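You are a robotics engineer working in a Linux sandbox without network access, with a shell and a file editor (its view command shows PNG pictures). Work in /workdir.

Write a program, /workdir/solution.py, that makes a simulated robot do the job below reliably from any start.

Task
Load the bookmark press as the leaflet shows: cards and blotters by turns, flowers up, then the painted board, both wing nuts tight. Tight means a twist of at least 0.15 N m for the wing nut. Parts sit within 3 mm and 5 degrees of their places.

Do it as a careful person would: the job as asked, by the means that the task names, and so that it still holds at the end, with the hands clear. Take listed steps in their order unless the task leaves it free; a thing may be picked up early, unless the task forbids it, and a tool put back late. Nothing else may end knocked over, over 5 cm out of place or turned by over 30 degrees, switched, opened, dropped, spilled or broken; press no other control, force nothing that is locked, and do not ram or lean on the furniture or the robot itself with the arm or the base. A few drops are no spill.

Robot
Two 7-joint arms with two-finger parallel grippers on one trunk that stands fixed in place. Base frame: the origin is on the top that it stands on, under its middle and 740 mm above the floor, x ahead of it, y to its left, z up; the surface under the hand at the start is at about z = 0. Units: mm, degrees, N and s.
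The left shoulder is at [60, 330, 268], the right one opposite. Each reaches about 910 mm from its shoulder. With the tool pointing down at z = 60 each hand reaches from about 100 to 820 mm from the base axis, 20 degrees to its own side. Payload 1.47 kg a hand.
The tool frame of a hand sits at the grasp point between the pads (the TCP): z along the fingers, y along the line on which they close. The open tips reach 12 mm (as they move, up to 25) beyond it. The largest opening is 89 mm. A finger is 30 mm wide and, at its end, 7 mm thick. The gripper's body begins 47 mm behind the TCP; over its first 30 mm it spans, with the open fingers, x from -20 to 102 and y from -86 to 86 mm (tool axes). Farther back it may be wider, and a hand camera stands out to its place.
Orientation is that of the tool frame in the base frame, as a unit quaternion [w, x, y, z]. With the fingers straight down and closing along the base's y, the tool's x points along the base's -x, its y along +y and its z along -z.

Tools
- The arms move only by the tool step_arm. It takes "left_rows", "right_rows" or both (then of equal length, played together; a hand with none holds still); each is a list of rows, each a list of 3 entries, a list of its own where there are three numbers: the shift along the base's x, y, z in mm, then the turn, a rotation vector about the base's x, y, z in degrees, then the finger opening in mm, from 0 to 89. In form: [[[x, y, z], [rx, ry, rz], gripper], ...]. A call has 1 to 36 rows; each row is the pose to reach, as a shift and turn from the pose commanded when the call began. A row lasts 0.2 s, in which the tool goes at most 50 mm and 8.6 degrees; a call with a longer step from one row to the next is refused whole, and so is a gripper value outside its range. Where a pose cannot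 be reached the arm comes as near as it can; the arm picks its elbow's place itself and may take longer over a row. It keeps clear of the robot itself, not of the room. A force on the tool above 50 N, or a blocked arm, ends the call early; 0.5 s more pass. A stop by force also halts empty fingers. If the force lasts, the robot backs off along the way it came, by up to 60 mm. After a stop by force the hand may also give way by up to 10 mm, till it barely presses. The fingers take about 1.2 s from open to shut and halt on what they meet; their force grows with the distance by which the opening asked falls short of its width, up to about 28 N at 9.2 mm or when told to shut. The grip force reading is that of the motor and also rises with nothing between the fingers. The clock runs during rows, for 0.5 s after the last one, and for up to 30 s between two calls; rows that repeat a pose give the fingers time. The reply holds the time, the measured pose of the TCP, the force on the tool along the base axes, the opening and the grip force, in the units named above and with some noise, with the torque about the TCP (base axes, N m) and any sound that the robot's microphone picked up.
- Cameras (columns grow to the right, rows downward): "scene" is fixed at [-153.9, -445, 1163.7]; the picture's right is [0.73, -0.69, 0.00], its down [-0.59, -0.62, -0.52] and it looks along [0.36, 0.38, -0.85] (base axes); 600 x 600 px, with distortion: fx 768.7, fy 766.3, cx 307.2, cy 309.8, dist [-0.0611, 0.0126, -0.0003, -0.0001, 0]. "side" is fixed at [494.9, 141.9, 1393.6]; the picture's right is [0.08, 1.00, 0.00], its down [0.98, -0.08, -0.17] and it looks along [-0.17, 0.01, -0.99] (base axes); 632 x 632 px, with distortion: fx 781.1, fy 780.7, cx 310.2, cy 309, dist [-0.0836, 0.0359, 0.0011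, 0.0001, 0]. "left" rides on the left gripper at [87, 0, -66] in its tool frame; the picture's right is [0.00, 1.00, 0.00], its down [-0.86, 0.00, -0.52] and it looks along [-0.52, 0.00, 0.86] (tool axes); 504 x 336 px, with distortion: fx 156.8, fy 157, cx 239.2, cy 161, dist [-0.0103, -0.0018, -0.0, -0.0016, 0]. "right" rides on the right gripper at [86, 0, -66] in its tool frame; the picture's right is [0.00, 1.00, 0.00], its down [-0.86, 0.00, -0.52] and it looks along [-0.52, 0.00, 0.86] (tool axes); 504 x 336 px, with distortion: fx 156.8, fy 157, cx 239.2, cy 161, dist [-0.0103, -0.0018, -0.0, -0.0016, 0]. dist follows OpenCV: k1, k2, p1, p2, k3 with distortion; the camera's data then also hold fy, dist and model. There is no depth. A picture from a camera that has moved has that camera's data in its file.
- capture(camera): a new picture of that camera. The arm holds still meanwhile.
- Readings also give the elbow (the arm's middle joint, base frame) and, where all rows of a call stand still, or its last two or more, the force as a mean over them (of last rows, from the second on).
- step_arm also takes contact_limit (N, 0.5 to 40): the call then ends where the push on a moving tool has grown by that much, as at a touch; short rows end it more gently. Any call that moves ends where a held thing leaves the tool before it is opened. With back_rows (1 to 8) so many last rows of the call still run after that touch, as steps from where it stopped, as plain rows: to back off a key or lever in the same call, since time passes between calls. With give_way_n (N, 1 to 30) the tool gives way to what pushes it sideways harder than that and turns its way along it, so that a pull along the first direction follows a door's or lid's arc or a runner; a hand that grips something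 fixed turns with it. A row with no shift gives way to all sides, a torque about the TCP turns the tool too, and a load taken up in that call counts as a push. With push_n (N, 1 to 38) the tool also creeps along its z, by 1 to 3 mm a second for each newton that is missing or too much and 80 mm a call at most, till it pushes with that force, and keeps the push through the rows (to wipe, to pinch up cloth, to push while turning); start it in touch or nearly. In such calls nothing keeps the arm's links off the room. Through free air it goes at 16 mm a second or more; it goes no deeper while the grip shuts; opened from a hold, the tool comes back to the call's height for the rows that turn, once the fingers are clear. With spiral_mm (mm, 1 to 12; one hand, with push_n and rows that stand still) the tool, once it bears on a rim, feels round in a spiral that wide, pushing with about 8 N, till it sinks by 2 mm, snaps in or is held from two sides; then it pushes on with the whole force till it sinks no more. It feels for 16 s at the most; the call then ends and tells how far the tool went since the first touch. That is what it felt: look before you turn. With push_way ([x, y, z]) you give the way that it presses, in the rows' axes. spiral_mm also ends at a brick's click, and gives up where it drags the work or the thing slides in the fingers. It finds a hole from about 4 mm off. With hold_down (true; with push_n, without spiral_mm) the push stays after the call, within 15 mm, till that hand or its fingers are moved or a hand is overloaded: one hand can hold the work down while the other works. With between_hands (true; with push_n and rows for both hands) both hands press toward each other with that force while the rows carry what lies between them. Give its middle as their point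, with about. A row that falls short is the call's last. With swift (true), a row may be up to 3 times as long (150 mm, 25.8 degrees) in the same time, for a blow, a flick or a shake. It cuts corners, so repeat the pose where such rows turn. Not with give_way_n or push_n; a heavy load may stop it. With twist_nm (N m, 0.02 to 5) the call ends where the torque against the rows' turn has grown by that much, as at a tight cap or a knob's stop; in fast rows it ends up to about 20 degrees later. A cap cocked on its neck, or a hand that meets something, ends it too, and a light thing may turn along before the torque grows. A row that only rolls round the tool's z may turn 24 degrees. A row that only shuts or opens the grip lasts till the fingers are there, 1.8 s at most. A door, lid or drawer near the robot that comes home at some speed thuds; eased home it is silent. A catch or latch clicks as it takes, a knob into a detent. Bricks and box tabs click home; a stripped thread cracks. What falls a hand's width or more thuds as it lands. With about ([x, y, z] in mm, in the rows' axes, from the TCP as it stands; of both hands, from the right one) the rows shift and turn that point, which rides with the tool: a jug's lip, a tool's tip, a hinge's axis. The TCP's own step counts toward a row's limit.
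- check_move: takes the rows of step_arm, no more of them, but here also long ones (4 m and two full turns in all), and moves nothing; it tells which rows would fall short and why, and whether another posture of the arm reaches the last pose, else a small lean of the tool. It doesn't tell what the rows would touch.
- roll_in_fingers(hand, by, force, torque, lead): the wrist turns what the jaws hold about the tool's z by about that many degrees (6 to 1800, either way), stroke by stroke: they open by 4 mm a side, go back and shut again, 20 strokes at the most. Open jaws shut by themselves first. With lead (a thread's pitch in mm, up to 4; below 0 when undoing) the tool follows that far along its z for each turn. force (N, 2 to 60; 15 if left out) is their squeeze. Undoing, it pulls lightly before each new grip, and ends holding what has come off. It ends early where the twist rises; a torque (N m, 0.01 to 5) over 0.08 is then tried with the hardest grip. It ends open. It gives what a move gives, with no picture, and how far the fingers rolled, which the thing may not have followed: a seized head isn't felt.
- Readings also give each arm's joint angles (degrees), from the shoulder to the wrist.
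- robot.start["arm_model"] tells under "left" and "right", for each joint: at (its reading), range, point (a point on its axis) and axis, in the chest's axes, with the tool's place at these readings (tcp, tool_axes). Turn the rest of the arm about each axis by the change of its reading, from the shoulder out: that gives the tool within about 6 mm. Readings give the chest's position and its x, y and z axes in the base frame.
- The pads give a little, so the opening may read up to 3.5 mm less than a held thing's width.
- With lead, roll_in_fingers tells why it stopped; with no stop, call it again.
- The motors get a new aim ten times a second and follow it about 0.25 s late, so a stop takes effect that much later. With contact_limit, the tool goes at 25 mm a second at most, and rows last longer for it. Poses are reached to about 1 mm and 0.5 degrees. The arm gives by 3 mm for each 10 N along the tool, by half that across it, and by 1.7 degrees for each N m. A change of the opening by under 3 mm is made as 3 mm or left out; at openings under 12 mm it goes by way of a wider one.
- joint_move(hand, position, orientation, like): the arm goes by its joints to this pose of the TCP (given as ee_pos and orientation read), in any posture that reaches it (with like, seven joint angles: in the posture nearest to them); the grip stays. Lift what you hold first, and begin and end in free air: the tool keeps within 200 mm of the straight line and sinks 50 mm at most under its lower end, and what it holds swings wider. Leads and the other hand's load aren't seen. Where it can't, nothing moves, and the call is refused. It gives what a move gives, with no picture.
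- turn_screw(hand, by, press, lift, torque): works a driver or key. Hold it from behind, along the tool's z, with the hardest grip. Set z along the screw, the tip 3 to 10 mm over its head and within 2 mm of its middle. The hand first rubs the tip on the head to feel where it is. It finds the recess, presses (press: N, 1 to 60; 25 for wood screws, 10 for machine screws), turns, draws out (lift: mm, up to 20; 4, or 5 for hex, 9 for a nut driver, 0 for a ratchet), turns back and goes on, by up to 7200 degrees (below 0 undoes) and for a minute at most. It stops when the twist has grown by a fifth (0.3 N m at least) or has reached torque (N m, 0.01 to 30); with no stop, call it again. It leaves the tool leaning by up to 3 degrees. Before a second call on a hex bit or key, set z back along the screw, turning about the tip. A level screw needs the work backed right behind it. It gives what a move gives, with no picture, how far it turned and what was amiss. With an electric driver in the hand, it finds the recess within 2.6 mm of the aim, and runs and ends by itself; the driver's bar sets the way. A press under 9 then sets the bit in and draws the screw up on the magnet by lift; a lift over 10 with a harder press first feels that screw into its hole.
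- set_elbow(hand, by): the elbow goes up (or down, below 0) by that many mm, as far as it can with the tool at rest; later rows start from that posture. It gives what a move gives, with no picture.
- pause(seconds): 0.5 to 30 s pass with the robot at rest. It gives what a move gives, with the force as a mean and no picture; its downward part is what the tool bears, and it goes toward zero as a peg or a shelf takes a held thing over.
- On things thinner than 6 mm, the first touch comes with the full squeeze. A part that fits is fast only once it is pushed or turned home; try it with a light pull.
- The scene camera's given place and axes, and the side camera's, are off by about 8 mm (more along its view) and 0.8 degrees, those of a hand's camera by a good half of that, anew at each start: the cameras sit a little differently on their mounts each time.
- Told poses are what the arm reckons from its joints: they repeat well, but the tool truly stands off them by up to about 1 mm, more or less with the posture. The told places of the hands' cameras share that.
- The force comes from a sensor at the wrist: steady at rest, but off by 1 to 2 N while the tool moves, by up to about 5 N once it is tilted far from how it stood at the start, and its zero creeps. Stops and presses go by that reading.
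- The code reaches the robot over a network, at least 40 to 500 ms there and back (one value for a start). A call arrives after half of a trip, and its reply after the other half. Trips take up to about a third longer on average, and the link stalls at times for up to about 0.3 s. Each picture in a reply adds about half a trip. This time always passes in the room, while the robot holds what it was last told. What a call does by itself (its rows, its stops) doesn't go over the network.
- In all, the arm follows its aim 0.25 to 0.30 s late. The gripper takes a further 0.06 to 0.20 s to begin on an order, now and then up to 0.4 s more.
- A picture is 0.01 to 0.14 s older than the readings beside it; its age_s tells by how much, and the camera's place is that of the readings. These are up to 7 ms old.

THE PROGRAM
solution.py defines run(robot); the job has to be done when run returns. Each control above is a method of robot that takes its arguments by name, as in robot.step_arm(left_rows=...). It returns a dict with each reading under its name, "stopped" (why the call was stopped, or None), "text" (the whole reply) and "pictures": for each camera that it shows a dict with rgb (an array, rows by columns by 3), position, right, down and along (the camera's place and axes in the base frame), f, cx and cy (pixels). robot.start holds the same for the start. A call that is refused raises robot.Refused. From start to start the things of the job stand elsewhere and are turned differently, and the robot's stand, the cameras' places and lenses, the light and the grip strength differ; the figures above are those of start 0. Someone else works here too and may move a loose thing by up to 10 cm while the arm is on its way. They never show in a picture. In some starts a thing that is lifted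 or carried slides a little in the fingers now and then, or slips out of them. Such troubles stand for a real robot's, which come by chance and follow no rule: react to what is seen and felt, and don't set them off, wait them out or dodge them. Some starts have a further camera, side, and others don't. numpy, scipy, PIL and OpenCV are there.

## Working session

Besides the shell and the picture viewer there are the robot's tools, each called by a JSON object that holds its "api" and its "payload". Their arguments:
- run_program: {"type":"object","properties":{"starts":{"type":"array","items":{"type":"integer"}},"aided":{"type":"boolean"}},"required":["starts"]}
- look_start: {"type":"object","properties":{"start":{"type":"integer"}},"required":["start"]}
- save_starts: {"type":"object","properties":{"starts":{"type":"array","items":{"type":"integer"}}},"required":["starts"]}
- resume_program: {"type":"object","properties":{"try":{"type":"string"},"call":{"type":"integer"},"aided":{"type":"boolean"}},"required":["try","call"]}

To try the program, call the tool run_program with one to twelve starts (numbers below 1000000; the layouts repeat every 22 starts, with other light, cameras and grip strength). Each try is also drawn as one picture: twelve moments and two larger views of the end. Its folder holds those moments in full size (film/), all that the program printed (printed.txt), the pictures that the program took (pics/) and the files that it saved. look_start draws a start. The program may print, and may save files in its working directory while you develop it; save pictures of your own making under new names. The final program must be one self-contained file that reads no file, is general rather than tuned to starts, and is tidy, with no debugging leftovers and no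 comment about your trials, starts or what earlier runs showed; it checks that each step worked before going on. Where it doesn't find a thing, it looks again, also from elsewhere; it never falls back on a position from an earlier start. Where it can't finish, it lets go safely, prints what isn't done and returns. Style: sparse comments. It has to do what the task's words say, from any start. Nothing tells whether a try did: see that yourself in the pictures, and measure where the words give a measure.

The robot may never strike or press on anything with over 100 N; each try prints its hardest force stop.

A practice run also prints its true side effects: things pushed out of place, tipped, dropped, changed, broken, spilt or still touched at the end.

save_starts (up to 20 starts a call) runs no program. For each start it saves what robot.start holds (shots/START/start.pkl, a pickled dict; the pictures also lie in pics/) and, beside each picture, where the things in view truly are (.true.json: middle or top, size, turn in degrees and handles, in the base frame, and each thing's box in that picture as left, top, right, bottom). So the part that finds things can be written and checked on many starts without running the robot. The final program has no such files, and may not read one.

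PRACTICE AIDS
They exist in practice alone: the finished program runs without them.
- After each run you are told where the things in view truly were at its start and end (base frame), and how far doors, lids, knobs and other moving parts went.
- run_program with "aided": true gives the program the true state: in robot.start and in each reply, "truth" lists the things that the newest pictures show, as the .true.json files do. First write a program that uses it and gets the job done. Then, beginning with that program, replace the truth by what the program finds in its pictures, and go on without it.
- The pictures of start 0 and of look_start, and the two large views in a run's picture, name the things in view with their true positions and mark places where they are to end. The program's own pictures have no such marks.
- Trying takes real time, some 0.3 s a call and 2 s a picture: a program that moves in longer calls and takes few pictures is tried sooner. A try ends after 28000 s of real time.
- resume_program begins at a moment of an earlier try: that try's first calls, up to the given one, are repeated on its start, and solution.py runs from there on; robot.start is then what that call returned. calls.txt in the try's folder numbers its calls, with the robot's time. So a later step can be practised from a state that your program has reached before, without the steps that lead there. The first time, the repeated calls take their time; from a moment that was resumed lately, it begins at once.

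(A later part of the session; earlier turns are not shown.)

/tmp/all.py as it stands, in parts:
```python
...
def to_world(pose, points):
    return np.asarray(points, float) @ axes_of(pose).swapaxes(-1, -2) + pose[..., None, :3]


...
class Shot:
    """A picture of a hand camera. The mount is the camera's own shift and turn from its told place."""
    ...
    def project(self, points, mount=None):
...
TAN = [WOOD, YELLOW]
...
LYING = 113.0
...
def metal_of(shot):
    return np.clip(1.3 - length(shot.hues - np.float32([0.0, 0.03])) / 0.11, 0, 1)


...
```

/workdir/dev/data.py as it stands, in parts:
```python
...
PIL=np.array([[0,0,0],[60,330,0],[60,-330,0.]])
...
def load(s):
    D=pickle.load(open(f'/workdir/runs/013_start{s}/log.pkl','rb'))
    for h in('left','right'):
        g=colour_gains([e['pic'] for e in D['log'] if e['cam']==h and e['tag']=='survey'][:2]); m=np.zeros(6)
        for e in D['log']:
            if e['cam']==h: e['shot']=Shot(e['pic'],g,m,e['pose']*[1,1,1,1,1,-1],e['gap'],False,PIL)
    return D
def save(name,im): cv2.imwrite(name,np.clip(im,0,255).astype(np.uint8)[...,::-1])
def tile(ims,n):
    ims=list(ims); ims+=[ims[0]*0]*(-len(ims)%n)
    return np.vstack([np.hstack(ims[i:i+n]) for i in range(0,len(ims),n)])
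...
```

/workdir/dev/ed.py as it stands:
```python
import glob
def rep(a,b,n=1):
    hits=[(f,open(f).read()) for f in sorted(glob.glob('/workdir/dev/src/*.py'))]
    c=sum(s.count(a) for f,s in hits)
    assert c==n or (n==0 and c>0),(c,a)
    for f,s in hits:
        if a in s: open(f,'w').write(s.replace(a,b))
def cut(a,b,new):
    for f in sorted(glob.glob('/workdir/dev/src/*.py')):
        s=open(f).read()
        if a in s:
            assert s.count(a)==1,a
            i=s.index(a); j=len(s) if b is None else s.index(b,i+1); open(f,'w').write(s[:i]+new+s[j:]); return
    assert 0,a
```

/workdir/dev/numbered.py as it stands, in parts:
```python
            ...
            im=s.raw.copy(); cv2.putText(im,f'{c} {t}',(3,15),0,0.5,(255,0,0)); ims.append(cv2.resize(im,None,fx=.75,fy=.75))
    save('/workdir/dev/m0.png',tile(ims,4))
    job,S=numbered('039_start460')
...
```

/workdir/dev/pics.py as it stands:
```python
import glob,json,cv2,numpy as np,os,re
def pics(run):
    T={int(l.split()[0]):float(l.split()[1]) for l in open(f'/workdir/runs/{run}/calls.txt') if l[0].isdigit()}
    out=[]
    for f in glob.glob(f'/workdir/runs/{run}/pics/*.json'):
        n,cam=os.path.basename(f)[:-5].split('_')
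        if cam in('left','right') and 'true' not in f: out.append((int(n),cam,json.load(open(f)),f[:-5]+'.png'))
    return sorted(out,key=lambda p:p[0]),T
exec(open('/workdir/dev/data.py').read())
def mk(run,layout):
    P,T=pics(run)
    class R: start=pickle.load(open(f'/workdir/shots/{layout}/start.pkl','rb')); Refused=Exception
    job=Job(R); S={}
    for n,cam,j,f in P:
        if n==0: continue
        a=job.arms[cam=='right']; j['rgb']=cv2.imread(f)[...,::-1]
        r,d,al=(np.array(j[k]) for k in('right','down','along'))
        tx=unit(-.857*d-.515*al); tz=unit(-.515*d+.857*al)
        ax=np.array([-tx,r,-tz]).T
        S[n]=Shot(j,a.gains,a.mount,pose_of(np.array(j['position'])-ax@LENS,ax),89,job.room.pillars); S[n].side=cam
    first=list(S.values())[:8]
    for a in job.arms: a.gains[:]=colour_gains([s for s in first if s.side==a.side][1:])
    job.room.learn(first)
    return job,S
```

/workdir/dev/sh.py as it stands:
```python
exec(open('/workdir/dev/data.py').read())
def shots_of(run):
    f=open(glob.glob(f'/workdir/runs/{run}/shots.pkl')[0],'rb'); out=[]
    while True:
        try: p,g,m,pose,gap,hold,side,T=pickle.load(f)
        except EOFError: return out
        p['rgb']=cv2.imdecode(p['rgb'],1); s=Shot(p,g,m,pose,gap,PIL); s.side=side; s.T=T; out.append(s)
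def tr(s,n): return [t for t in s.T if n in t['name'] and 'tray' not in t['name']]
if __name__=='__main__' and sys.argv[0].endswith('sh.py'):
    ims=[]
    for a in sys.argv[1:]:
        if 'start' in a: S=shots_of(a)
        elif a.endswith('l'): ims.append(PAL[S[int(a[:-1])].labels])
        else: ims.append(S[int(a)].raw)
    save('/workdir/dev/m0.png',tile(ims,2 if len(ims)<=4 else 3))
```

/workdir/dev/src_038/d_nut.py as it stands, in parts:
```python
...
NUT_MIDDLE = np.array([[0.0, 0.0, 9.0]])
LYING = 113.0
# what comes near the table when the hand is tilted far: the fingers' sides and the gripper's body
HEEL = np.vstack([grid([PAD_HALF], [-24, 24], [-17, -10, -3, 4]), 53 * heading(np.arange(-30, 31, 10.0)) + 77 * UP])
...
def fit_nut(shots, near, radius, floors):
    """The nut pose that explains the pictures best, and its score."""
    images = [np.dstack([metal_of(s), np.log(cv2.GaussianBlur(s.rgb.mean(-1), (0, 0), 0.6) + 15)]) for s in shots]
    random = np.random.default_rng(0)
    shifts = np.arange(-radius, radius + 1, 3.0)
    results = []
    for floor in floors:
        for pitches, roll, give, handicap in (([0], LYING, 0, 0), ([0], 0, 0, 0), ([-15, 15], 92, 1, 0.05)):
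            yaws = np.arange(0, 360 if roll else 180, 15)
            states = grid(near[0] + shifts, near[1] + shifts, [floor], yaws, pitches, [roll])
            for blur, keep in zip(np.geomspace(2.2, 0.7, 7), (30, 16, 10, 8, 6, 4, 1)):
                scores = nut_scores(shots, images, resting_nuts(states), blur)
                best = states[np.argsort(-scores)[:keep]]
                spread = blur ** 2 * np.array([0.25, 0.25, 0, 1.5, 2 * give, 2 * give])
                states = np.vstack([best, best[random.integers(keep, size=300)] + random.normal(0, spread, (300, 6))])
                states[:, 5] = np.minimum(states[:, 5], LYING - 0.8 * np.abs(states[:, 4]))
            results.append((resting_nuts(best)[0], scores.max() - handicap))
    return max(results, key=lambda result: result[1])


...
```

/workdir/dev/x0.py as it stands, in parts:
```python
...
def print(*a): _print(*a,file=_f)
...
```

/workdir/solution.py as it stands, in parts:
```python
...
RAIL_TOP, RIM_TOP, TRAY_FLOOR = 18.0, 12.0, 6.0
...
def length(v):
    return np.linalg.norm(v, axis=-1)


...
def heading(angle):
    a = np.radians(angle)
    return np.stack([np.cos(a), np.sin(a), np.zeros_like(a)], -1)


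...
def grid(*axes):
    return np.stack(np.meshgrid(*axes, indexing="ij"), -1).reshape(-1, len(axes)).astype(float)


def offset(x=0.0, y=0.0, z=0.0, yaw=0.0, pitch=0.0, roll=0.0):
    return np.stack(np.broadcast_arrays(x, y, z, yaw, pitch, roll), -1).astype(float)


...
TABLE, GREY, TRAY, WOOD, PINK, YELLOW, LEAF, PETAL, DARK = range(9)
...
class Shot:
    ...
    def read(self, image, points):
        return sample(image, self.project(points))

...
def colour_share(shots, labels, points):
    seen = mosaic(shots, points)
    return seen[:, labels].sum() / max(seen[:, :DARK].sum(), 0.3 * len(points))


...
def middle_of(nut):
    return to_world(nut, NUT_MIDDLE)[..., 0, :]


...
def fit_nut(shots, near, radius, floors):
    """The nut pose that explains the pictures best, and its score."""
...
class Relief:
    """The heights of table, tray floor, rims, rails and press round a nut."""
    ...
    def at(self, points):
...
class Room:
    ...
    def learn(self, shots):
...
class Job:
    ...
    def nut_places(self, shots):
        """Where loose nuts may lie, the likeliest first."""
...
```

```bash
cd /workdir && cp dev/solution_059.py solution.py && grep "^nut " runs/060_start662/out.txt; cat > dev/n_662.py <<'E'
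exec(open('/workdir/dev/sh.py').read())
G=shots_of('060_start662')
exec(open('/workdir/dev/pics.py').read())
job,S=mk('059_start662',662%22)
P,T=pics('059_start662'); J={n:(j,f) for n,c,j,f in P}
for a in job.arms: a.mount[:]=[s for s in G if s.side==a.side][-1].mount; print(a.mount)
job.room.press=offset(324,98,43,17); job.layers=6; job.started={-1}
ns=[n for n in S if n>670]
D=[]; i=0; places=[np.array([550,-345,7.])]
while i<len(ns):
    if S[ns[i]].hand[2]>200:
        k=i
        while k<len(ns) and S[ns[k]].hand[2]>140 and S[ns[k]].hand[4]>10: k+=1
        if k-i>=8:
            sv=[S[n] for n in ns[k-8:k]]; job.room.learn(sv)
            places=job.nut_places(sv+[S[n] for n in ns[k:k+2]]); print('survey',ns[i],[tuple(p[:2].astype(int).tolist()) for p in places])
        i=max(k+2,i+1); continue
    tri=ns[i:i+3]
    if len(tri)<3 or len({S[n].side for n in tri})>1 or max(S[n].hand[2] for n in tri)>200: i+=1; continue
    shots=[S[n] for n in tri]; c=np.mean([s.place for s in shots],0)
    near=min(places,key=lambda p:length((p-c)[:2]))
    relief = Relief(shots, near, job.room)
    around = relief.at(near + grid([-12, 0, 12], [-12, 0, 12], [0]))
    floors = [z for z in (0, TRAY_FLOOR, 43) if z in around] or [0, TRAY_FLOOR]
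    nut, score = fit_nut(shots, near, 12, floors)
    spill = colour_share(shots, [GREY], middle_of(nut) + 29 * heading(np.arange(0, 360, 5.0)))
    print(tri,shots[0].side,near,int(length((near-c)[:2])),nut,round(score,2),round(spill,2))
    raw=[]
    for n in tri:
        p=dict(J[n][0]); p['rgb']=cv2.imencode('.png',S[n].raw)[1]; raw.append((p,S[n].gains,S[n].mount,S[n].hand,89))
    D.append(dict(run='059_start662',n=tri[-1],near=near,nut=nut,score=score,spill=spill,raw=raw)); i+=3
pickle.dump(D,open('/tmp/nuts662.pkl','wb'))
E
python dev/n_662.py
```

```text
nut right [200. -90. 7.] [200.05 -91.57 14.61 190.08 0. 113. ] [198.6 -83.41 11.09] 0.75 0.03 
nut right [235. 210. 7.] [240.98 211.97 0. 104.87 0. 0. ] [240.98 211.97 9. ] 0.4 0.0 
nut right [ 170. -274. 7.] [ 171.88 -264.13 9.03 345.8 -27.13 87.89] [ 169.53 -272.81 9.32] 0.61 0.02 
nut right [ 505. -360. 7.] [ 505.12 -351.67 6.88 6.12 2.63 98.94] [ 506. -360.52 5.48] 0.55 0.0 
nut right [235. 210. 7.] [237.02 211.37 0. 104.03 0. 0. ] [237.02 211.37 9. ] 0.36 0.0 
[ 1.77  2.13 -0.    0.02  0.13 -0.18]
[ 0.16  4.8   0.34 -0.57  0.25  0.04]
[676, 679, 682] right [ 550. -345.    7.] 4 [ 554.8  -334.68   11.04   21.59  -40.89   77.71] 0.1 0.0
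survey 689 [(564, -346), (632, 254), (188, 580), (422, 120), (422, 118), (598, 288), (664, -206), (104, 388)]
[731, 734, 737] right [ 564. -346.    7.] 6 [ 553.62 -334.52    9.08   24.44  -38.35   67.23] 0.11 0.0
[742, 745, 748] left [598. 288.   7.] 19 [613.4  299.35   0.   142.44   0.     0.  ] -0.19 0.0
[752, 755, 759] left [188. 580.   7.] 13 [193.98 578.38  14.61  54.76   0.   113.  ] 0.13 0.02
[763, 766, 772] left [104. 388.   7.] 41 [ 95.53 379.02   0.   143.82   0.     0.  ] 0.21 0.07
[777, 780, 783] right [ 664. -206.    7.] 42 [ 653.41 -198.84    0.     -2.51    0.      0.  ] -0.12 0.19
[788, 791, 794] left [422. 120.   7.] 9 [435.98 103.22  51.61 255.39   0.   113.  ] 0.1 0.04
[798, 801, 804] left [598. 288.   7.] 12 [606.48 305.36   0.   126.94   0.     0.  ] -0.19 0.0
[807, 810, 813] left [422. 120.   7.] 80 [419.49 133.2   51.61 348.16   0.   113.  ] 0.09 0.03
survey 818 [(220, 76), (564, -340), (188, 578), (636, 296), (124, -296), (130, 312), (182, 348), (228, -336)]
[861, 864, 867] left [220.  76.   7.] 70 [240.87  63.92  51.61 204.04   0.   113.  ] 0.04 0.16
[873, 876, 879] right [ 564. -340.    7.] 5 [ 555.4  -340.89    0.     47.21    0.      0.  ] 0.1 0.0
[885, 888, 891] left [188. 578.   7.] 2 [195.34 580.82   8.61  55.45   0.   113.  ] 0.17 0.01
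[895, 898, 901] left [636. 296.   7.] 29 [623.71 309.33   0.    12.42   0.     0.  ] -0.19 0.0
[907, 911, 914] right [ 124. -296.    7.] 37 [ 116.73 -310.95    0.    107.06    0.      0.  ] 0.18 0.07
[922, 925, 930] left [182. 348.   7.] 36 [168.52 356.57   6.    80.51   0.     0.  ] 0.17 0.03
[938, 943, 948] right [ 228. -336.    7.] 5 [ 244.26 -333.09    0.     13.86    0.      0.  ] 0.16 0.02
[955, 958, 964] left [130. 312.   7.] 37 [119.38 323.03   0.    82.57   0.     0.  ] 0.28 0.08
survey 973 [(220, 76), (564, -346), (188, 582), (156, 416), (130, 312), (182, 348), (510, 528), (24, -68)]
[1015, 1018, 1021] left [220.  76.   7.] 75 [221.74  92.93   8.61  75.61   0.   113.  ] 0.05 0.02
[1028, 1031, 1034] right [ 564. -346.    7.] 5 [ 553.98 -334.7    11.3    22.8   -40.37   80.71] 0.1 0.0
[1040, 1043, 1046] left [188. 582.   7.] 4 [193.98 578.62  14.61  52.95   0.   113.  ] 0.17 0.01
[1050, 1055, 1060] left [156. 416.   7.] 19 [166.69 427.37   0.    80.49   0.     0.  ] 0.03 0.0
[1063, 1066, 1069] left [510. 528.   7.] 5 [503.45 522.74   0.    92.36   0.     0.  ] 0.21 0.01
[1084, 1087, 1090] right [220.  76.   7.] 73 [240.11  87.26  51.61 325.15   0.   113.  ] 0.11 0.03
survey 1112 [(220, 74), (564, -344), (188, 572), (634, 294), (124, -296), (232, -338), (132, 324), (100, 390)]
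[1155, 1158, 1161] left [220.  74.   7.] 74 [226.09  67.54  49.82  64.47 -12.61  94.65] 0.02 0.13
[1167, 1170, 1173] right [ 564. -344.    7.] 5 [ 555.23 -342.41    0.     49.45    0.      0.  ] 0.12 0.0
[1179, 1182, 1185] left [188. 572.   7.] 4 [194.86 571.57  14.61  52.21   0.   113.  ] 0.15 0.02
[1188, 1191, 1194] left [634. 294.   7.] 32 [644.53 307.38   0.   154.     0.     0.  ] -0.18 0.0
[1201, 1206, 1209] right [ 124. -296.    7.] 37 [ 116.75 -311.31    0.    107.16    0.      0.  ] 0.18 0.07
[1213, 1218, 1223] right [ 232. -338.    7.] 6 [ 246.25 -332.28    0.     14.25    0.      0.  ] 0.17 0.01
[1230, 1233, 1239] left [100. 390.   7.] 40 [ 95.36 378.6    0.   145.09   0.     0.  ] 0.21 0.09
[1255, 1258, 1261] left [132. 324.   7.] 100 [119.79 325.1    0.    84.66   0.     0.  ] 0.26 0.07
survey 1269 [(562, -346), (220, 76), (512, 226), (506, 514), (186, 568), (130, 312), (526, -260), (22, 392)]
[1309, 1313, 1316] left [220.  76.   7.] 89 [236.61  81.53  51.61   2.52   0.   113.  ] 0.1 0.11
[1323, 1326, 1329] right [ 562. -346.    7.] 5 [ 554.94 -342.91    0.     47.49    0.      0.  ] 0.1 0.0
[1335, 1338, 1341] left [512. 226.   7.] 16 [519.93 237.32   8.61  59.28   0.   113.  ] 0.22 0.39
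[1344, 1347, 1350] left [506. 514.   7.] 15 [499.46 502.39   0.    79.76   0.     0.  ] 0.19 0.02
[1353, 1356, 1359] left [186. 568.   7.] 19 [199.31 557.68   0.    77.9    0.     0.  ] 0.15 0.01
[1362, 1365, 1371] left [130. 312.   7.] 38 [120.1  323.74   0.    84.04   0.     0.  ] 0.29 0.11
[1374, 1378, 1382] left [ 22. 392.   7.] 42 [ 24.12 379.38   0.    36.74   0.     0.  ] 0.1 0.08
[1388, 1391, 1394] right [ 526. -260.    7.] 17 [ 521.46 -255.23    8.61  237.06    0.    113.  ] 0.16 0.0
[1397, 1400, 1405] right [220.  76.   7.] 73 [225.13  72.27   0.   102.06   0.     0.  ] 0.06 0.13
[1428, 1431, 1434] right [ 526. -260.    7.] 18 [ 510.44 -246.68    0.    108.88    0.      0.  ] 0.05 0.0
survey 1440 [(562, -344), (632, 254), (598, 286), (422, 120), (508, 516), (188, 574), (422, 118), (24, -68)]
[1482, 1485, 1488] right [ 562. -344.    7.] 4 [ 555.56 -341.26    0.     48.96    0.      0.  ] 0.15 0.0
[1493, 1496, 1499] left [598. 286.   7.] 18 [608.27 297.83   0.   130.41   0.     0.  ] -0.19 0.0
[1502, 1505, 1508] left [598. 286.   7.] 14 [615.02 295.41   0.   148.04   0.     0.  ] -0.19 0.0
[1511, 1514, 1517] left [188. 574.   7.] 3 [195.68 574.05   8.61  51.82   0.   113.  ] 0.16 0.01
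[1520, 1523, 1526] left [508. 516.   7.] 13 [498.98 500.97   0.    79.51   0.     0.  ] 0.2 0.02
[1529, 1532, 1538] left [188. 574.   7.] 272 [191.43 557.2    0.    78.94   0.     0.  ] -0.08 0.0
[1542, 1545, 1548] left [ 24. -68.   7.] 104 [  6.95 -64.59   0.    12.71   0.     0.  ] -0.12 0.0
[1552, 1555, 1558] left [422. 120.   7.] 12 [427.21 119.86   0.   113.68   0.     0.  ] 0.07 0.03
survey 1566 [(220, 74), (562, -346), (188, 574), (132, 322), (512, 226), (104, 388), (124, -296), (30, -66)]
[1608, 1611, 1614] left [220.  74.   7.] 74 [228.85  61.65  49.84 174.08   6.36  86.89] 0.0 0.14
[1620, 1623, 1626] right [ 562. -346.    7.] 6 [ 553.45 -334.61   11.02   24.87  -38.2    82.44] 0.1 0.0
[1632, 1635, 1638] left [188. 574.   7.] 4 [195.7  573.97   8.61  52.96   0.   113.  ] 0.17 0.03
[1642, 1645, 1649] left [132. 322.   7.] 42 [119.92 323.84   0.    84.45   0.     0.  ] 0.32 0.1
[1654, 1657, 1661] left [220.  74.   7.] 97 [236.21  88.19  49.99 346.65 -15.22  93.49] 0.1 0.04
survey 1671 [(564, -346), (220, 74), (186, 568), (208, -330), (622, 288), (506, 510), (124, -296), (660, -202)]
[1715, 1718, 1721] right [ 564. -346.    7.] 5 [ 553.69 -334.2     8.07   26.49  -35.05   65.47] 0.11 0.0
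[1725, 1728, 1731] right [220.  74.   7.] 76 [221.52  93.05   8.61  76.63   0.   113.  ] 0.08 0.02
[1739, 1742, 1745] left [186. 568.   7.] 20 [193.8  572.84   8.61  52.14   0.   113.  ] 0.13 0.02
[1748, 1751, 1754] left [622. 288.   7.] 19 [614.92 301.35   0.   136.12   0.     0.  ] -0.19 0.0
[1760, 1765, 1770] right [ 208. -330.    7.] 21 [ 207.7  -322.24    8.61  134.47    0.    113.  ] 0.14 0.01
[1775, 1778, 1781] left [506. 510.   7.] 3 [501.84 503.79   0.    87.89   0.     0.  ] 0.19 0.02
[1787, 1790, 1794] right [220.  74.   7.] 74 [239.92  87.05  51.61 325.27   0.   113.  ] 0.13 0.03
survey 1815 [(220, 74), (564, -344), (188, 568), (208, -330), (132, 324), (680, 254), (512, -246), (676, -212)]
[1860, 1863, 1866] left [220.  74.   7.] 75 [236.69  56.97  49.85 202.     2.05  83.59] 0.01 0.09
[1872, 1875, 1878] right [ 564. -344.    7.] 5 [ 552.64 -346.39    0.     39.41    0.      0.  ] 0.11 0.0
[1884, 1887, 1890] left [188. 568.   7.] 19 [194.44 572.02  14.61  49.67   0.   113.  ] 0.18 0.01
[1893, 1896, 1899] left [680. 254.   7.] 51 [698.29 247.2    8.61 329.48   0.   113.  ] 0.09 0.4
[1905, 1910, 1915] right [ 208. -330.    7.] 21 [ 207.22 -322.34    8.61  133.55    0.    113.  ] 0.15 0.01
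[1921, 1925, 1928] left [132. 324.   7.] 34 [119.69 323.39   0.    83.97   0.     0.  ] 0.32 0.12
survey 1935 [(220, 74), (564, -346), (188, 574), (508, 508), (144, -62), (512, -246), (130, 312), (442, 14)]
[1979, 1982, 1985] right [220.  74.   7.] 76 [225.52  76.96   8.61 133.47   0.   113.  ] 0.07 0.02
[1988, 1991, 1994] right [ 564. -346.    7.] 5 [ 546.14 -340.99    7.72   70.12   32.73   67.73] 0.17 0.0
[2001, 2004, 2007] left [188. 574.   7.] 4 [194.41 573.9    8.61  55.61   0.   113.  ] 0.15 0.02
[2010, 2013, 2016] left [508. 508.   7.] 12 [498.3  498.02   0.    78.89   0.     0.  ] 0.2 0.03
[2019, 2023, 2027] left [220.  74.   7.] 96 [235.98  88.96  49.86 347.75 -15.34  92.75] 0.09 0.03
[2045, 2048, 2051] left [508. 508.   7.] 19 [502.02 501.9    0.    87.67   0.     0.  ] 0.21 0.01
survey 2064 [(564, -346), (220, 72), (630, 294), (188, 572), (676, -196), (506, 508), (144, -62), (130, 312)]
[2103, 2106, 2109] right [ 564. -346.    7.] 5 [ 553.56 -334.45   10.56   22.32  -35.76   83.43] 0.11 0.0
[2115, 2118, 2121] left [144. -62.   7.] 89 [144.97 -71.5    0.   114.56   0.     0.  ] 0.03 0.0
[2125, 2129, 2132] left [630. 294.   7.] 24 [641.88 308.39   0.   155.51   0.     0.  ] -0.18 0.0
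[2136, 2139, 2142] left [188. 572.   7.] 8 [195.6  572.76   8.61  52.8    0.   113.  ] 0.12 0.03
```

```bash
cd /workdir && cat > dev/n_lib.py <<'E'
exec(open('/workdir/dev/data.py').read())
D=pickle.load(open('/tmp/nuts.pkl','rb'))+pickle.load(open('/tmp/nuts662.pkl','rb'))
def shots_for(d):
    out=[]
    for p,g,m,pose,gap in d['raw']:
        p=dict(p); p['rgb']=cv2.imdecode(p['rgb'],1); out.append(Shot(p,g,m,pose,gap,PIL))
    return out
def crop(s,c,r=36,z=4,im=None,nut=None):
    u=s.project(c); im=s.raw if im is None else im
    M=np.float32([[z,0,z*(r-u[0])],[0,z,z*(r-u[1])]])
    o=cv2.warpAffine(np.uint8(np.clip(im,0,255)),M,(int(2*r*z),)*2,flags=cv2.INTER_CUBIC)
    if nut is not None:
        for q in s.project(to_world(nut,NUT_POINTS)): cv2.circle(o,tuple(np.int32(z*(q-u+r)+.5).tolist()),1,(255,0,0),-1)
    return o
E
python - <<'E'
exec(open('/workdir/dev/n_lib.py').read())
ims=[]
for d in [d for d in D if d['run'].startswith('059') and d['n'] in (682,737,1173)]:
    S=shots_for(d); nut=offset(555,-342,0,48)
    for s in S[:2]:
        ims+=[crop(s,middle_of(nut),im=s.raw*1.5),crop(s,middle_of(nut),nut=nut,im=s.raw*1.5),crop(s,middle_of(nut),im=np.dstack([metal_of(s)*255]*3))]
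save('/workdir/dev/m0.png',tile(ims,6))
ims=[]
for i in sorted(range(len(D)),key=lambda i:D[i]['score']-1.5*D[i]['spill']):
    d=D[i]
    if d['run'].startswith('059') or d['score']-1.5*d['spill']>0.29: continue
    im=crop(shots_for(d)[0],d['near'],40,2); cv2.putText(im,f"{i} {d['score']-1.5*d['spill']:.2f}",(2,12),0,0.45,(255,0,0)); ims.append(im)
save('/workdir/dev/m1.png',tile(ims,11))
E
```

```text
Traceback (most recent call last):
  File "<stdin>", line 6, in <module>
  File "<string>", line 10, in crop
IndexError: index 1 is out of bounds for axis 0 with size 1
```

View /workdir/dev/m0.png

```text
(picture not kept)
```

View /workdir/dev/m1.png

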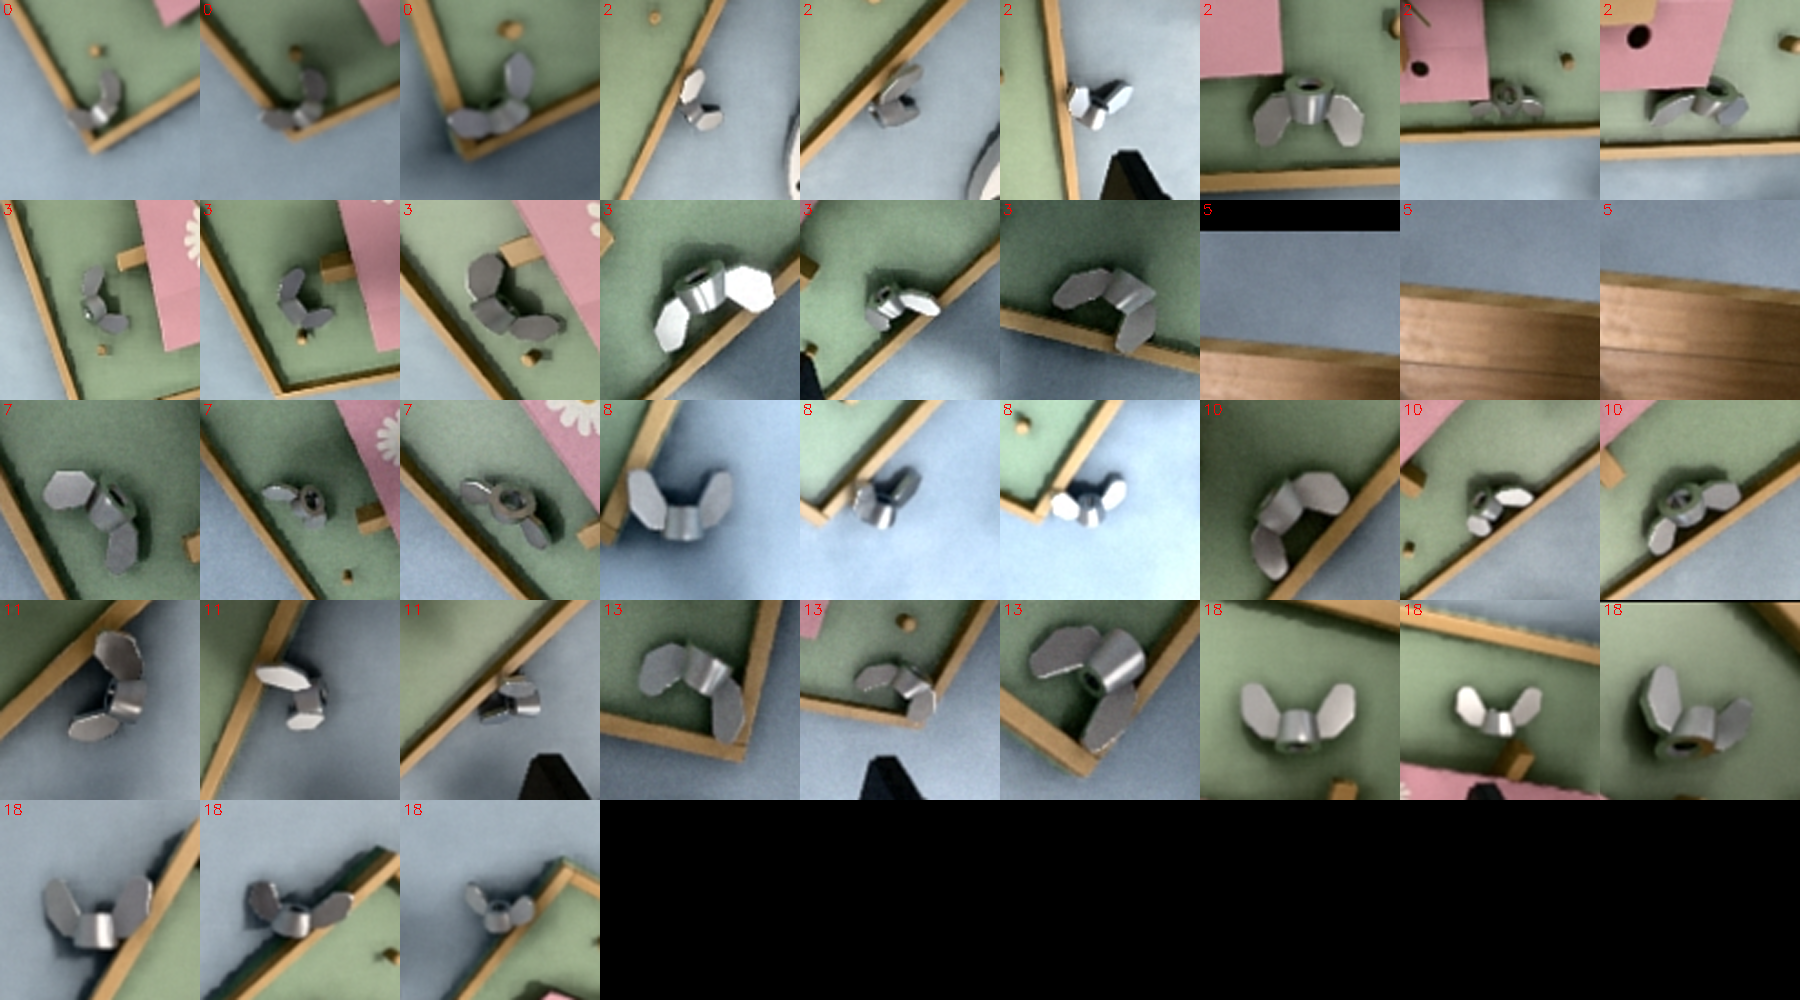

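```bash
cd /workdir && sed -i 's/u=s.project(c);/u=s.project(c[None])[0];/' dev/n_lib.py && python - <<'E'
exec(open('/workdir/dev/n_lib.py').read())
ims=[]
for d in [d for d in D if d['run'].startswith('059') and d['n'] in (682,737,1173)]:
    S=shots_for(d); nut=offset(555,-342,0,48)
    for s in S[:2]:
        ims+=[crop(s,middle_of(nut),im=s.raw*1.5),crop(s,middle_of(nut),nut=nut,im=s.raw*1.5),crop(s,middle_of(nut),im=np.dstack([metal_of(s)*255]*3))]
save('/workdir/dev/m0.png',tile(ims,6))
ims=[]
for i in sorted(range(len(D)),key=lambda i:D[i]['score']-1.5*D[i]['spill']):
    d=D[i]
    if d['run'].startswith('059') or d['score']-1.5*d['spill']>0.29: continue
    im=crop(shots_for(d)[0],d['near'],40,2); cv2.putText(im,f"{i} {d['score']-1.5*d['spill']:.2f}",(2,12),0,0.45,(255,0,0)); ims.append(im)
save('/workdir/dev/m1.png',tile(ims,11))
E
```

```text
(no output)
```

View /workdir/dev/m0.png

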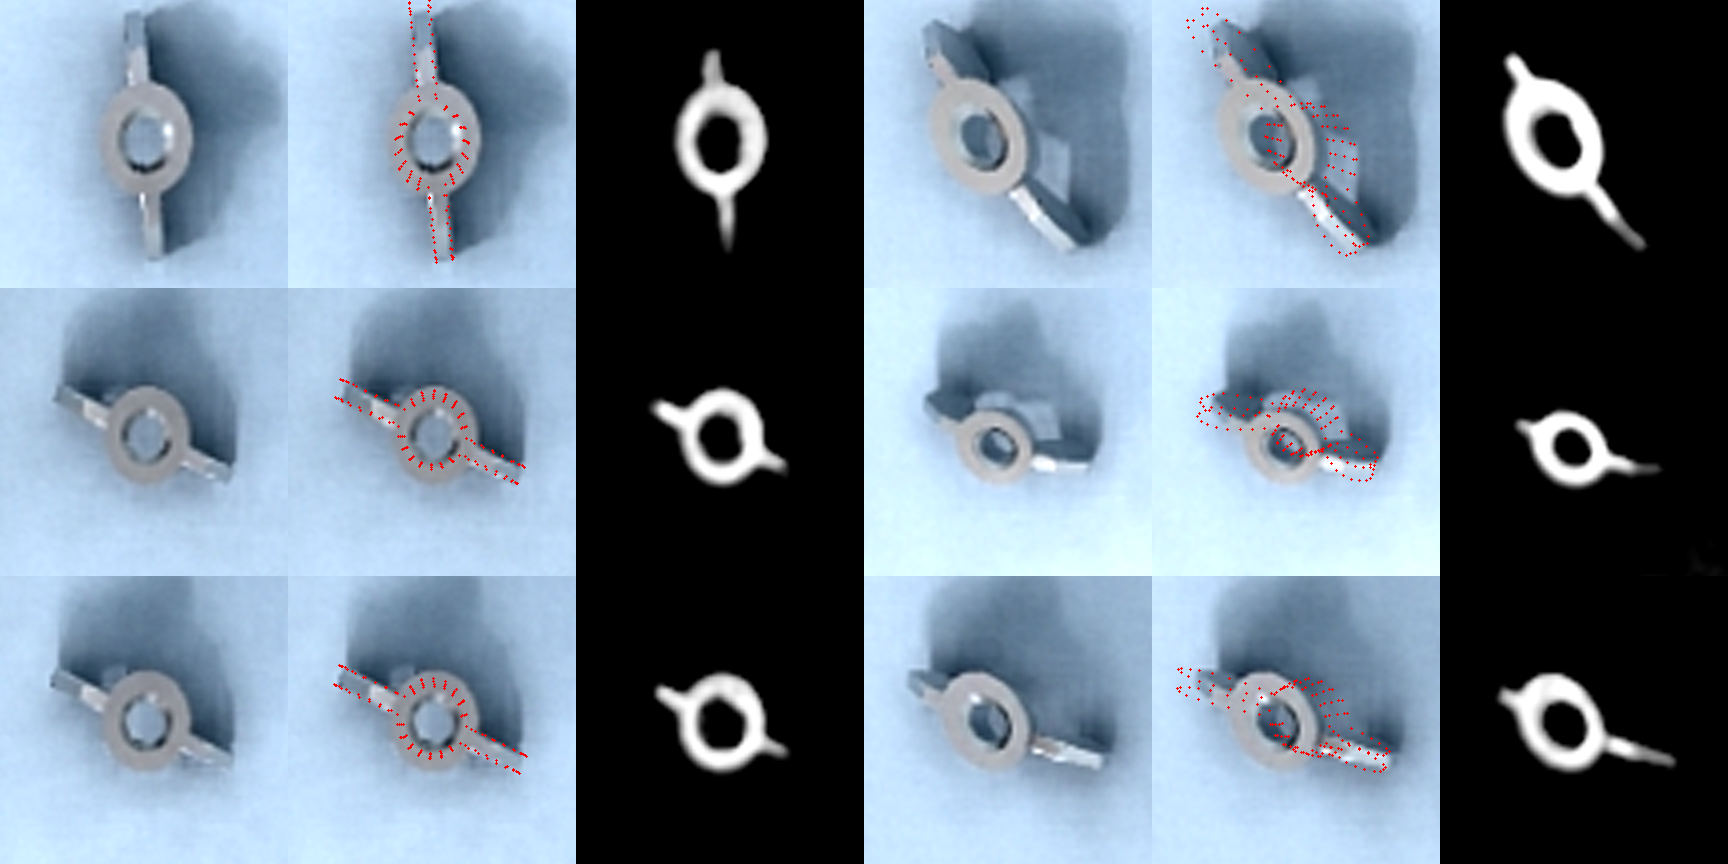

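View /workdir/dev/m1.png

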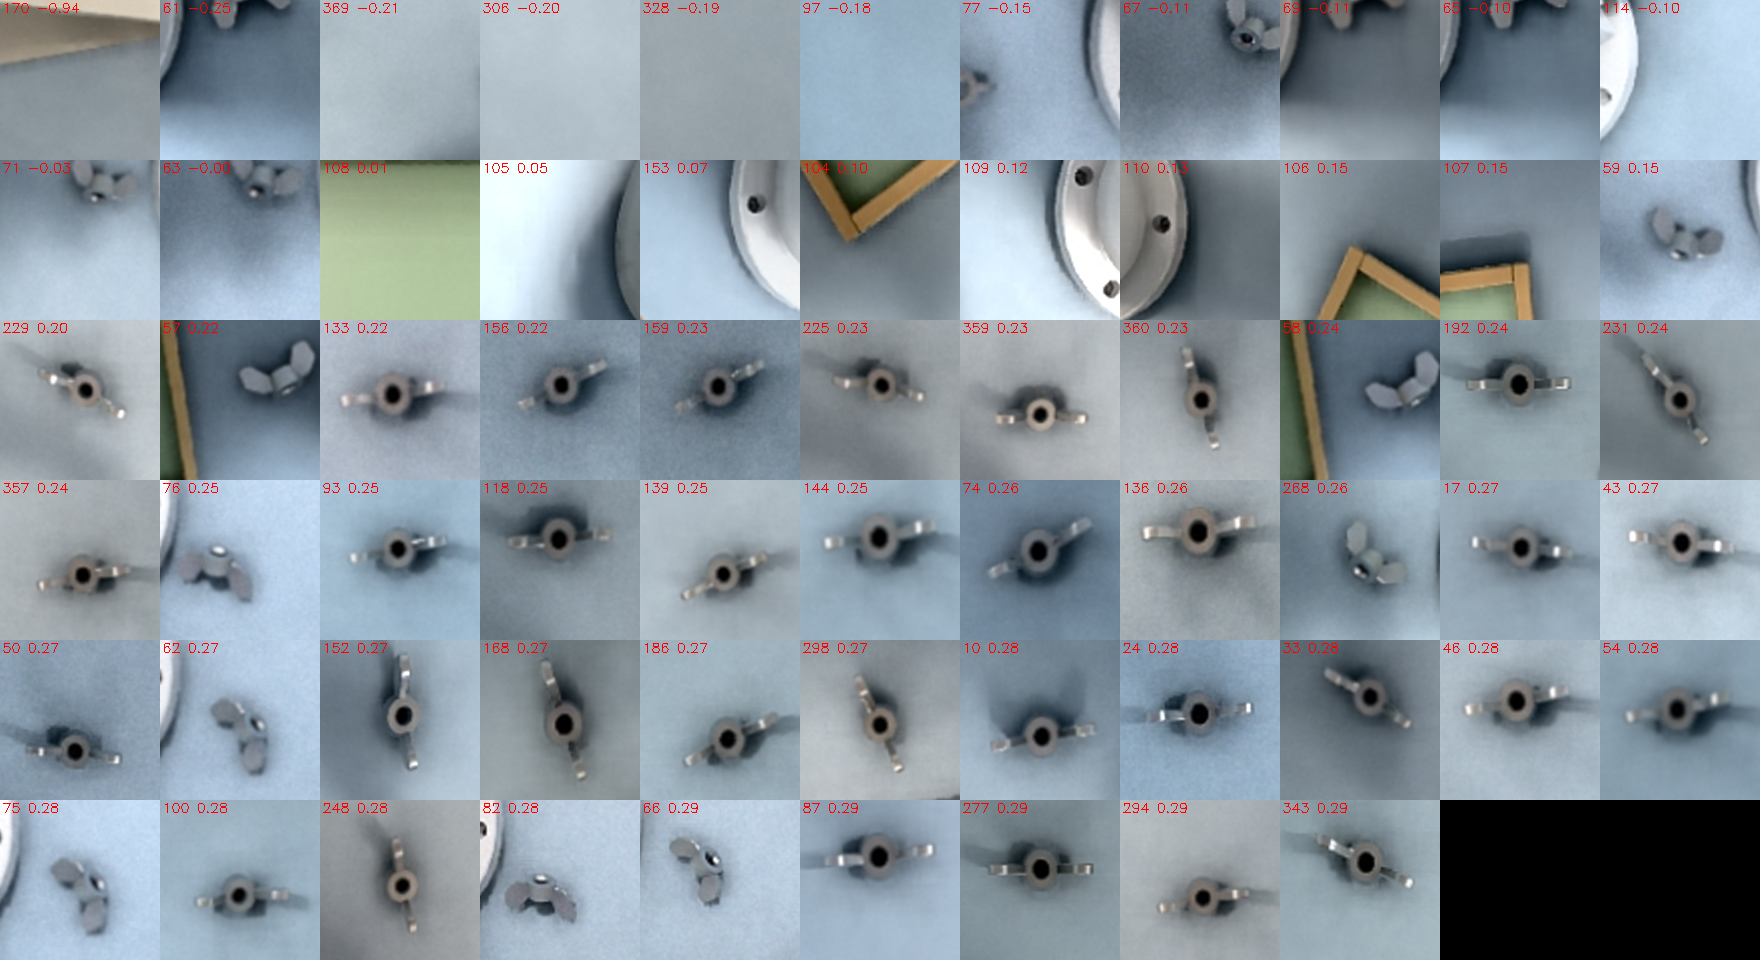

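```bash
cd /workdir && python - <<'E'
exec(open('dev/ed.py').read())
rep("""        for pitches, roll, give, handicap in (([0], LYING, 0, 0), ([0], 0, 0, 0), ([-15, 15], 92, 1, 0.05)):
            yaws = np.arange(0, 360 if roll else 180, 15)
""","""        for pitches, roll, give, handicap in NUT_POSTURES:
            yaws = np.arange(0, 360 if roll % 180 else 180, 15)
""")
rep("""                states[:, 5] = np.minimum(states[:, 5], LYING - 0.8 * np.abs(states[:, 4]))
""","""                states[:, 5] = np.minimum(states[:, 5], max(roll, LYING) - 0.8 * np.abs(states[:, 4]))
""")
rep("""LYING = 113.0
""","""LYING, UPSIDE_DOWN = 113.0, 180.0
# pitches, roll, how far both may give, and a handicap for the rarer postures
NUT_POSTURES = (([0], LYING, 0, 0), ([0], 0, 0, 0), ([-15, 15], 92, 1, 0.05), ([0], UPSIDE_DOWN, 0, 0.05))
""")
E
cat > dev/n_eval.py <<'E'
exec(open('/workdir/dev/n_lib.py').read())
from multiprocessing import Pool
cv2.setNumThreads(1)
NUT_POSTURES=(([0],180.,0,0),)
def f(i):
    d=D[i]; S=shots_for(d)
    up,sc=fit_nut(S,d['near'],12,[0 if d['nut'][2] in (0,8.61) or d['run'][:3]=='059' else 6])
    core=to_world(d['nut'],[[0,0,4],[-12,0,10],[12,0,10],[-14,0,14],[14,0,14],[-8,0,6],[8,0,6]])
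    return up,sc,colour_share(S,TAN,core),colour_share(S,TAN,to_world(d['nut'],NUT_POINTS)),colour_share(S,[GREY],core)
if __name__=='__main__':
    R=Pool(2).map(f,range(len(D))); pickle.dump(R,open('/tmp/nuts_r.pkl','wb'))
E
time OMP_NUM_THREADS=1 OPENBLAS_NUM_THREADS=1 python dev/n_eval.py; python - <<'E'
exec(open('/workdir/dev/n_lib.py').read())
R=pickle.load(open('/tmp/nuts_r.pkl','rb'))
net=np.array([d['score']-1.5*d['spill'] for d in D]); sc=np.array([d['score'] for d in D]); is662=np.array([d['run'][:3]=='059' for d in D])
ud=is662&np.array([length(d['near'][:2]-[560,-344])<15 for d in D]); pos=~is662&(net>0.19); neg=is662&~ud
U,W,W2,Gy=(np.array([r[k] for r in R]) for k in (1,2,3,4)); st=np.array([d['nut'][5]==0 for d in D])
print('upside',U[ud],sc[ud]); print([R[i][0] for i in np.nonzero(ud)[0]][:4])
print('margin standing',np.sort((sc-U)[pos&st])[:30]); print('margin lying',np.sort((sc-U)[pos&~st])[:10])
print('neg upside',np.sort(U[neg])[-10:])
print('pos wood',np.sort(W[pos])[-12:],np.sort(W2[pos])[-12:]); print('pos grey',np.sort(Gy[pos])[:20],Gy[ud])
for i in np.nonzero(~pos&~ud&(net>0.09))[0]: print(i,D[i]['near'],round(net[i],2),round(D[i]['spill'],2),round(U[i],2),round(W[i],2),round(W2[i],2),round(Gy[i],2))
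E
```

```text
upside [0.35 0.36 0.35 0.34 0.38 0.33 0.38 0.34 0.36 0.36 0.36 0.37] [0.1  0.11 0.1  0.1  0.12 0.1  0.15 0.1  0.11 0.11 0.17 0.11]
[array([ 554.88, -341.86,   18.5 ,   47.44,    0.  ,  180.  ]), array([ 554.53, -342.17,   18.5 ,   47.64,    0.  ,  180.  ]), array([ 554.48, -342.25,   18.5 ,   47.39,    0.  ,  180.  ]), array([ 554.69, -342.02,   18.5 ,   47.94,    0.  ,  180.  ])]
margin standing [0.01 0.04 0.04 0.04 0.05 0.05 0.05 0.05 0.05 0.06 0.06 0.06 0.06 0.06 0.06 0.06 0.07 0.07 0.07 0.07 0.07 0.07 0.07 0.08 0.08 0.08 0.08 0.08 0.08 0.08]
margin lying [0.11 0.17 0.19 0.21 0.21 0.24 0.25 0.25 0.25 0.26]
neg upside [0.21 0.22 0.22 0.24 0.24 0.25 0.28 0.29 0.29 0.3 ]
pos wood [0.   0.   0.   0.   0.   0.   0.   0.   0.04 0.04 0.07 0.13] [0.04 0.04 0.04 0.04 0.04 0.04 0.04 0.05 0.05 0.06 0.1  0.27]
pos grey [0.   0.   0.   0.   0.   0.   0.   0.04 0.04 0.04 0.04 0.07 0.08 0.08 0.08 0.1  0.12 0.12 0.13 0.13] [0.21 0.26 0.23 0.13 0.27 0.16 0.26 0.1  0.2  0.13 0.19 0.16]
59 [ 123. -255.    7.] 0.15 0.0 0.05 0.0 0.0 0.67
104 [144. 568.   7.] 0.1 0.01 0.08 0.59 0.58 0.0
106 [454. 640.   7.] 0.15 0.01 0.11 0.12 0.35 0.04
107 [ 398. -264.    7.] 0.15 0.01 0.12 0.08 0.35 0.0
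109 [ 126. -300.    7.] 0.12 0.03 0.18 0.0 0.0 0.75
110 [132. 326.   7.] 0.13 0.08 0.23 0.0 0.0 1.0
390 [188. 580.   7.] 0.1 0.02 0.08 0.6 0.54 0.0
391 [104. 388.   7.] 0.11 0.07 0.22 0.0 0.0 0.9
398 [188. 578.   7.] 0.15 0.01 0.16 0.94 0.6 0.0
401 [182. 348.   7.] 0.12 0.03 0.21 0.25 0.48 0.0
402 [ 228. -336.    7.] 0.13 0.02 0.13 0.0 0.25 0.0
403 [130. 312.   7.] 0.15 0.08 0.29 0.0 0.0 1.0
406 [188. 582.   7.] 0.15 0.01 0.15 0.82 0.54 0.0
408 [510. 528.   7.] 0.2 0.01 0.24 0.0 0.26 0.04
412 [188. 572.   7.] 0.12 0.02 0.09 0.68 0.55 0.0
415 [ 232. -338.    7.] 0.15 0.01 0.13 0.0 0.26 0.05
417 [132. 324.   7.] 0.16 0.07 0.25 0.0 0.0 1.0
421 [506. 514.   7.] 0.16 0.02 0.14 0.07 0.34 0.09
422 [186. 568.   7.] 0.13 0.01 0.11 0.22 0.49 0.0
423 [130. 312.   7.] 0.13 0.11 0.29 0.0 0.0 1.0
425 [ 526. -260.    7.] 0.16 0.0 0.12 0.7 0.55 0.04
431 [188. 574.   7.] 0.14 0.01 0.21 0.94 0.58 0.0
432 [508. 516.   7.] 0.17 0.02 0.16 0.04 0.35 0.05
438 [188. 574.   7.] 0.13 0.03 0.17 1.0 0.59 0.0
439 [132. 322.   7.] 0.17 0.1 0.3 0.0 0.0 1.0
443 [186. 568.   7.] 0.11 0.02 0.14 0.71 0.57 0.0
445 [ 208. -330.    7.] 0.13 0.01 0.1 0.84 0.56 0.0
446 [506. 510.   7.] 0.16 0.02 0.22 0.0 0.2 0.0
450 [188. 568.   7.] 0.16 0.01 0.13 0.61 0.53 0.0
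452 [ 208. -330.    7.] 0.14 0.01 0.1 0.75 0.54 0.03
453 [132. 324.   7.] 0.15 0.12 0.28 0.0 0.0 1.0
456 [188. 574.   7.] 0.12 0.02 0.1 0.89 0.61 0.0
457 [508. 508.   7.] 0.16 0.03 0.16 0.07 0.34 0.0
459 [508. 508.   7.] 0.18 0.01 0.19 0.0 0.22 0.0
real	1m36.189s
user	3m0.933s
sys	0m8.617s
```

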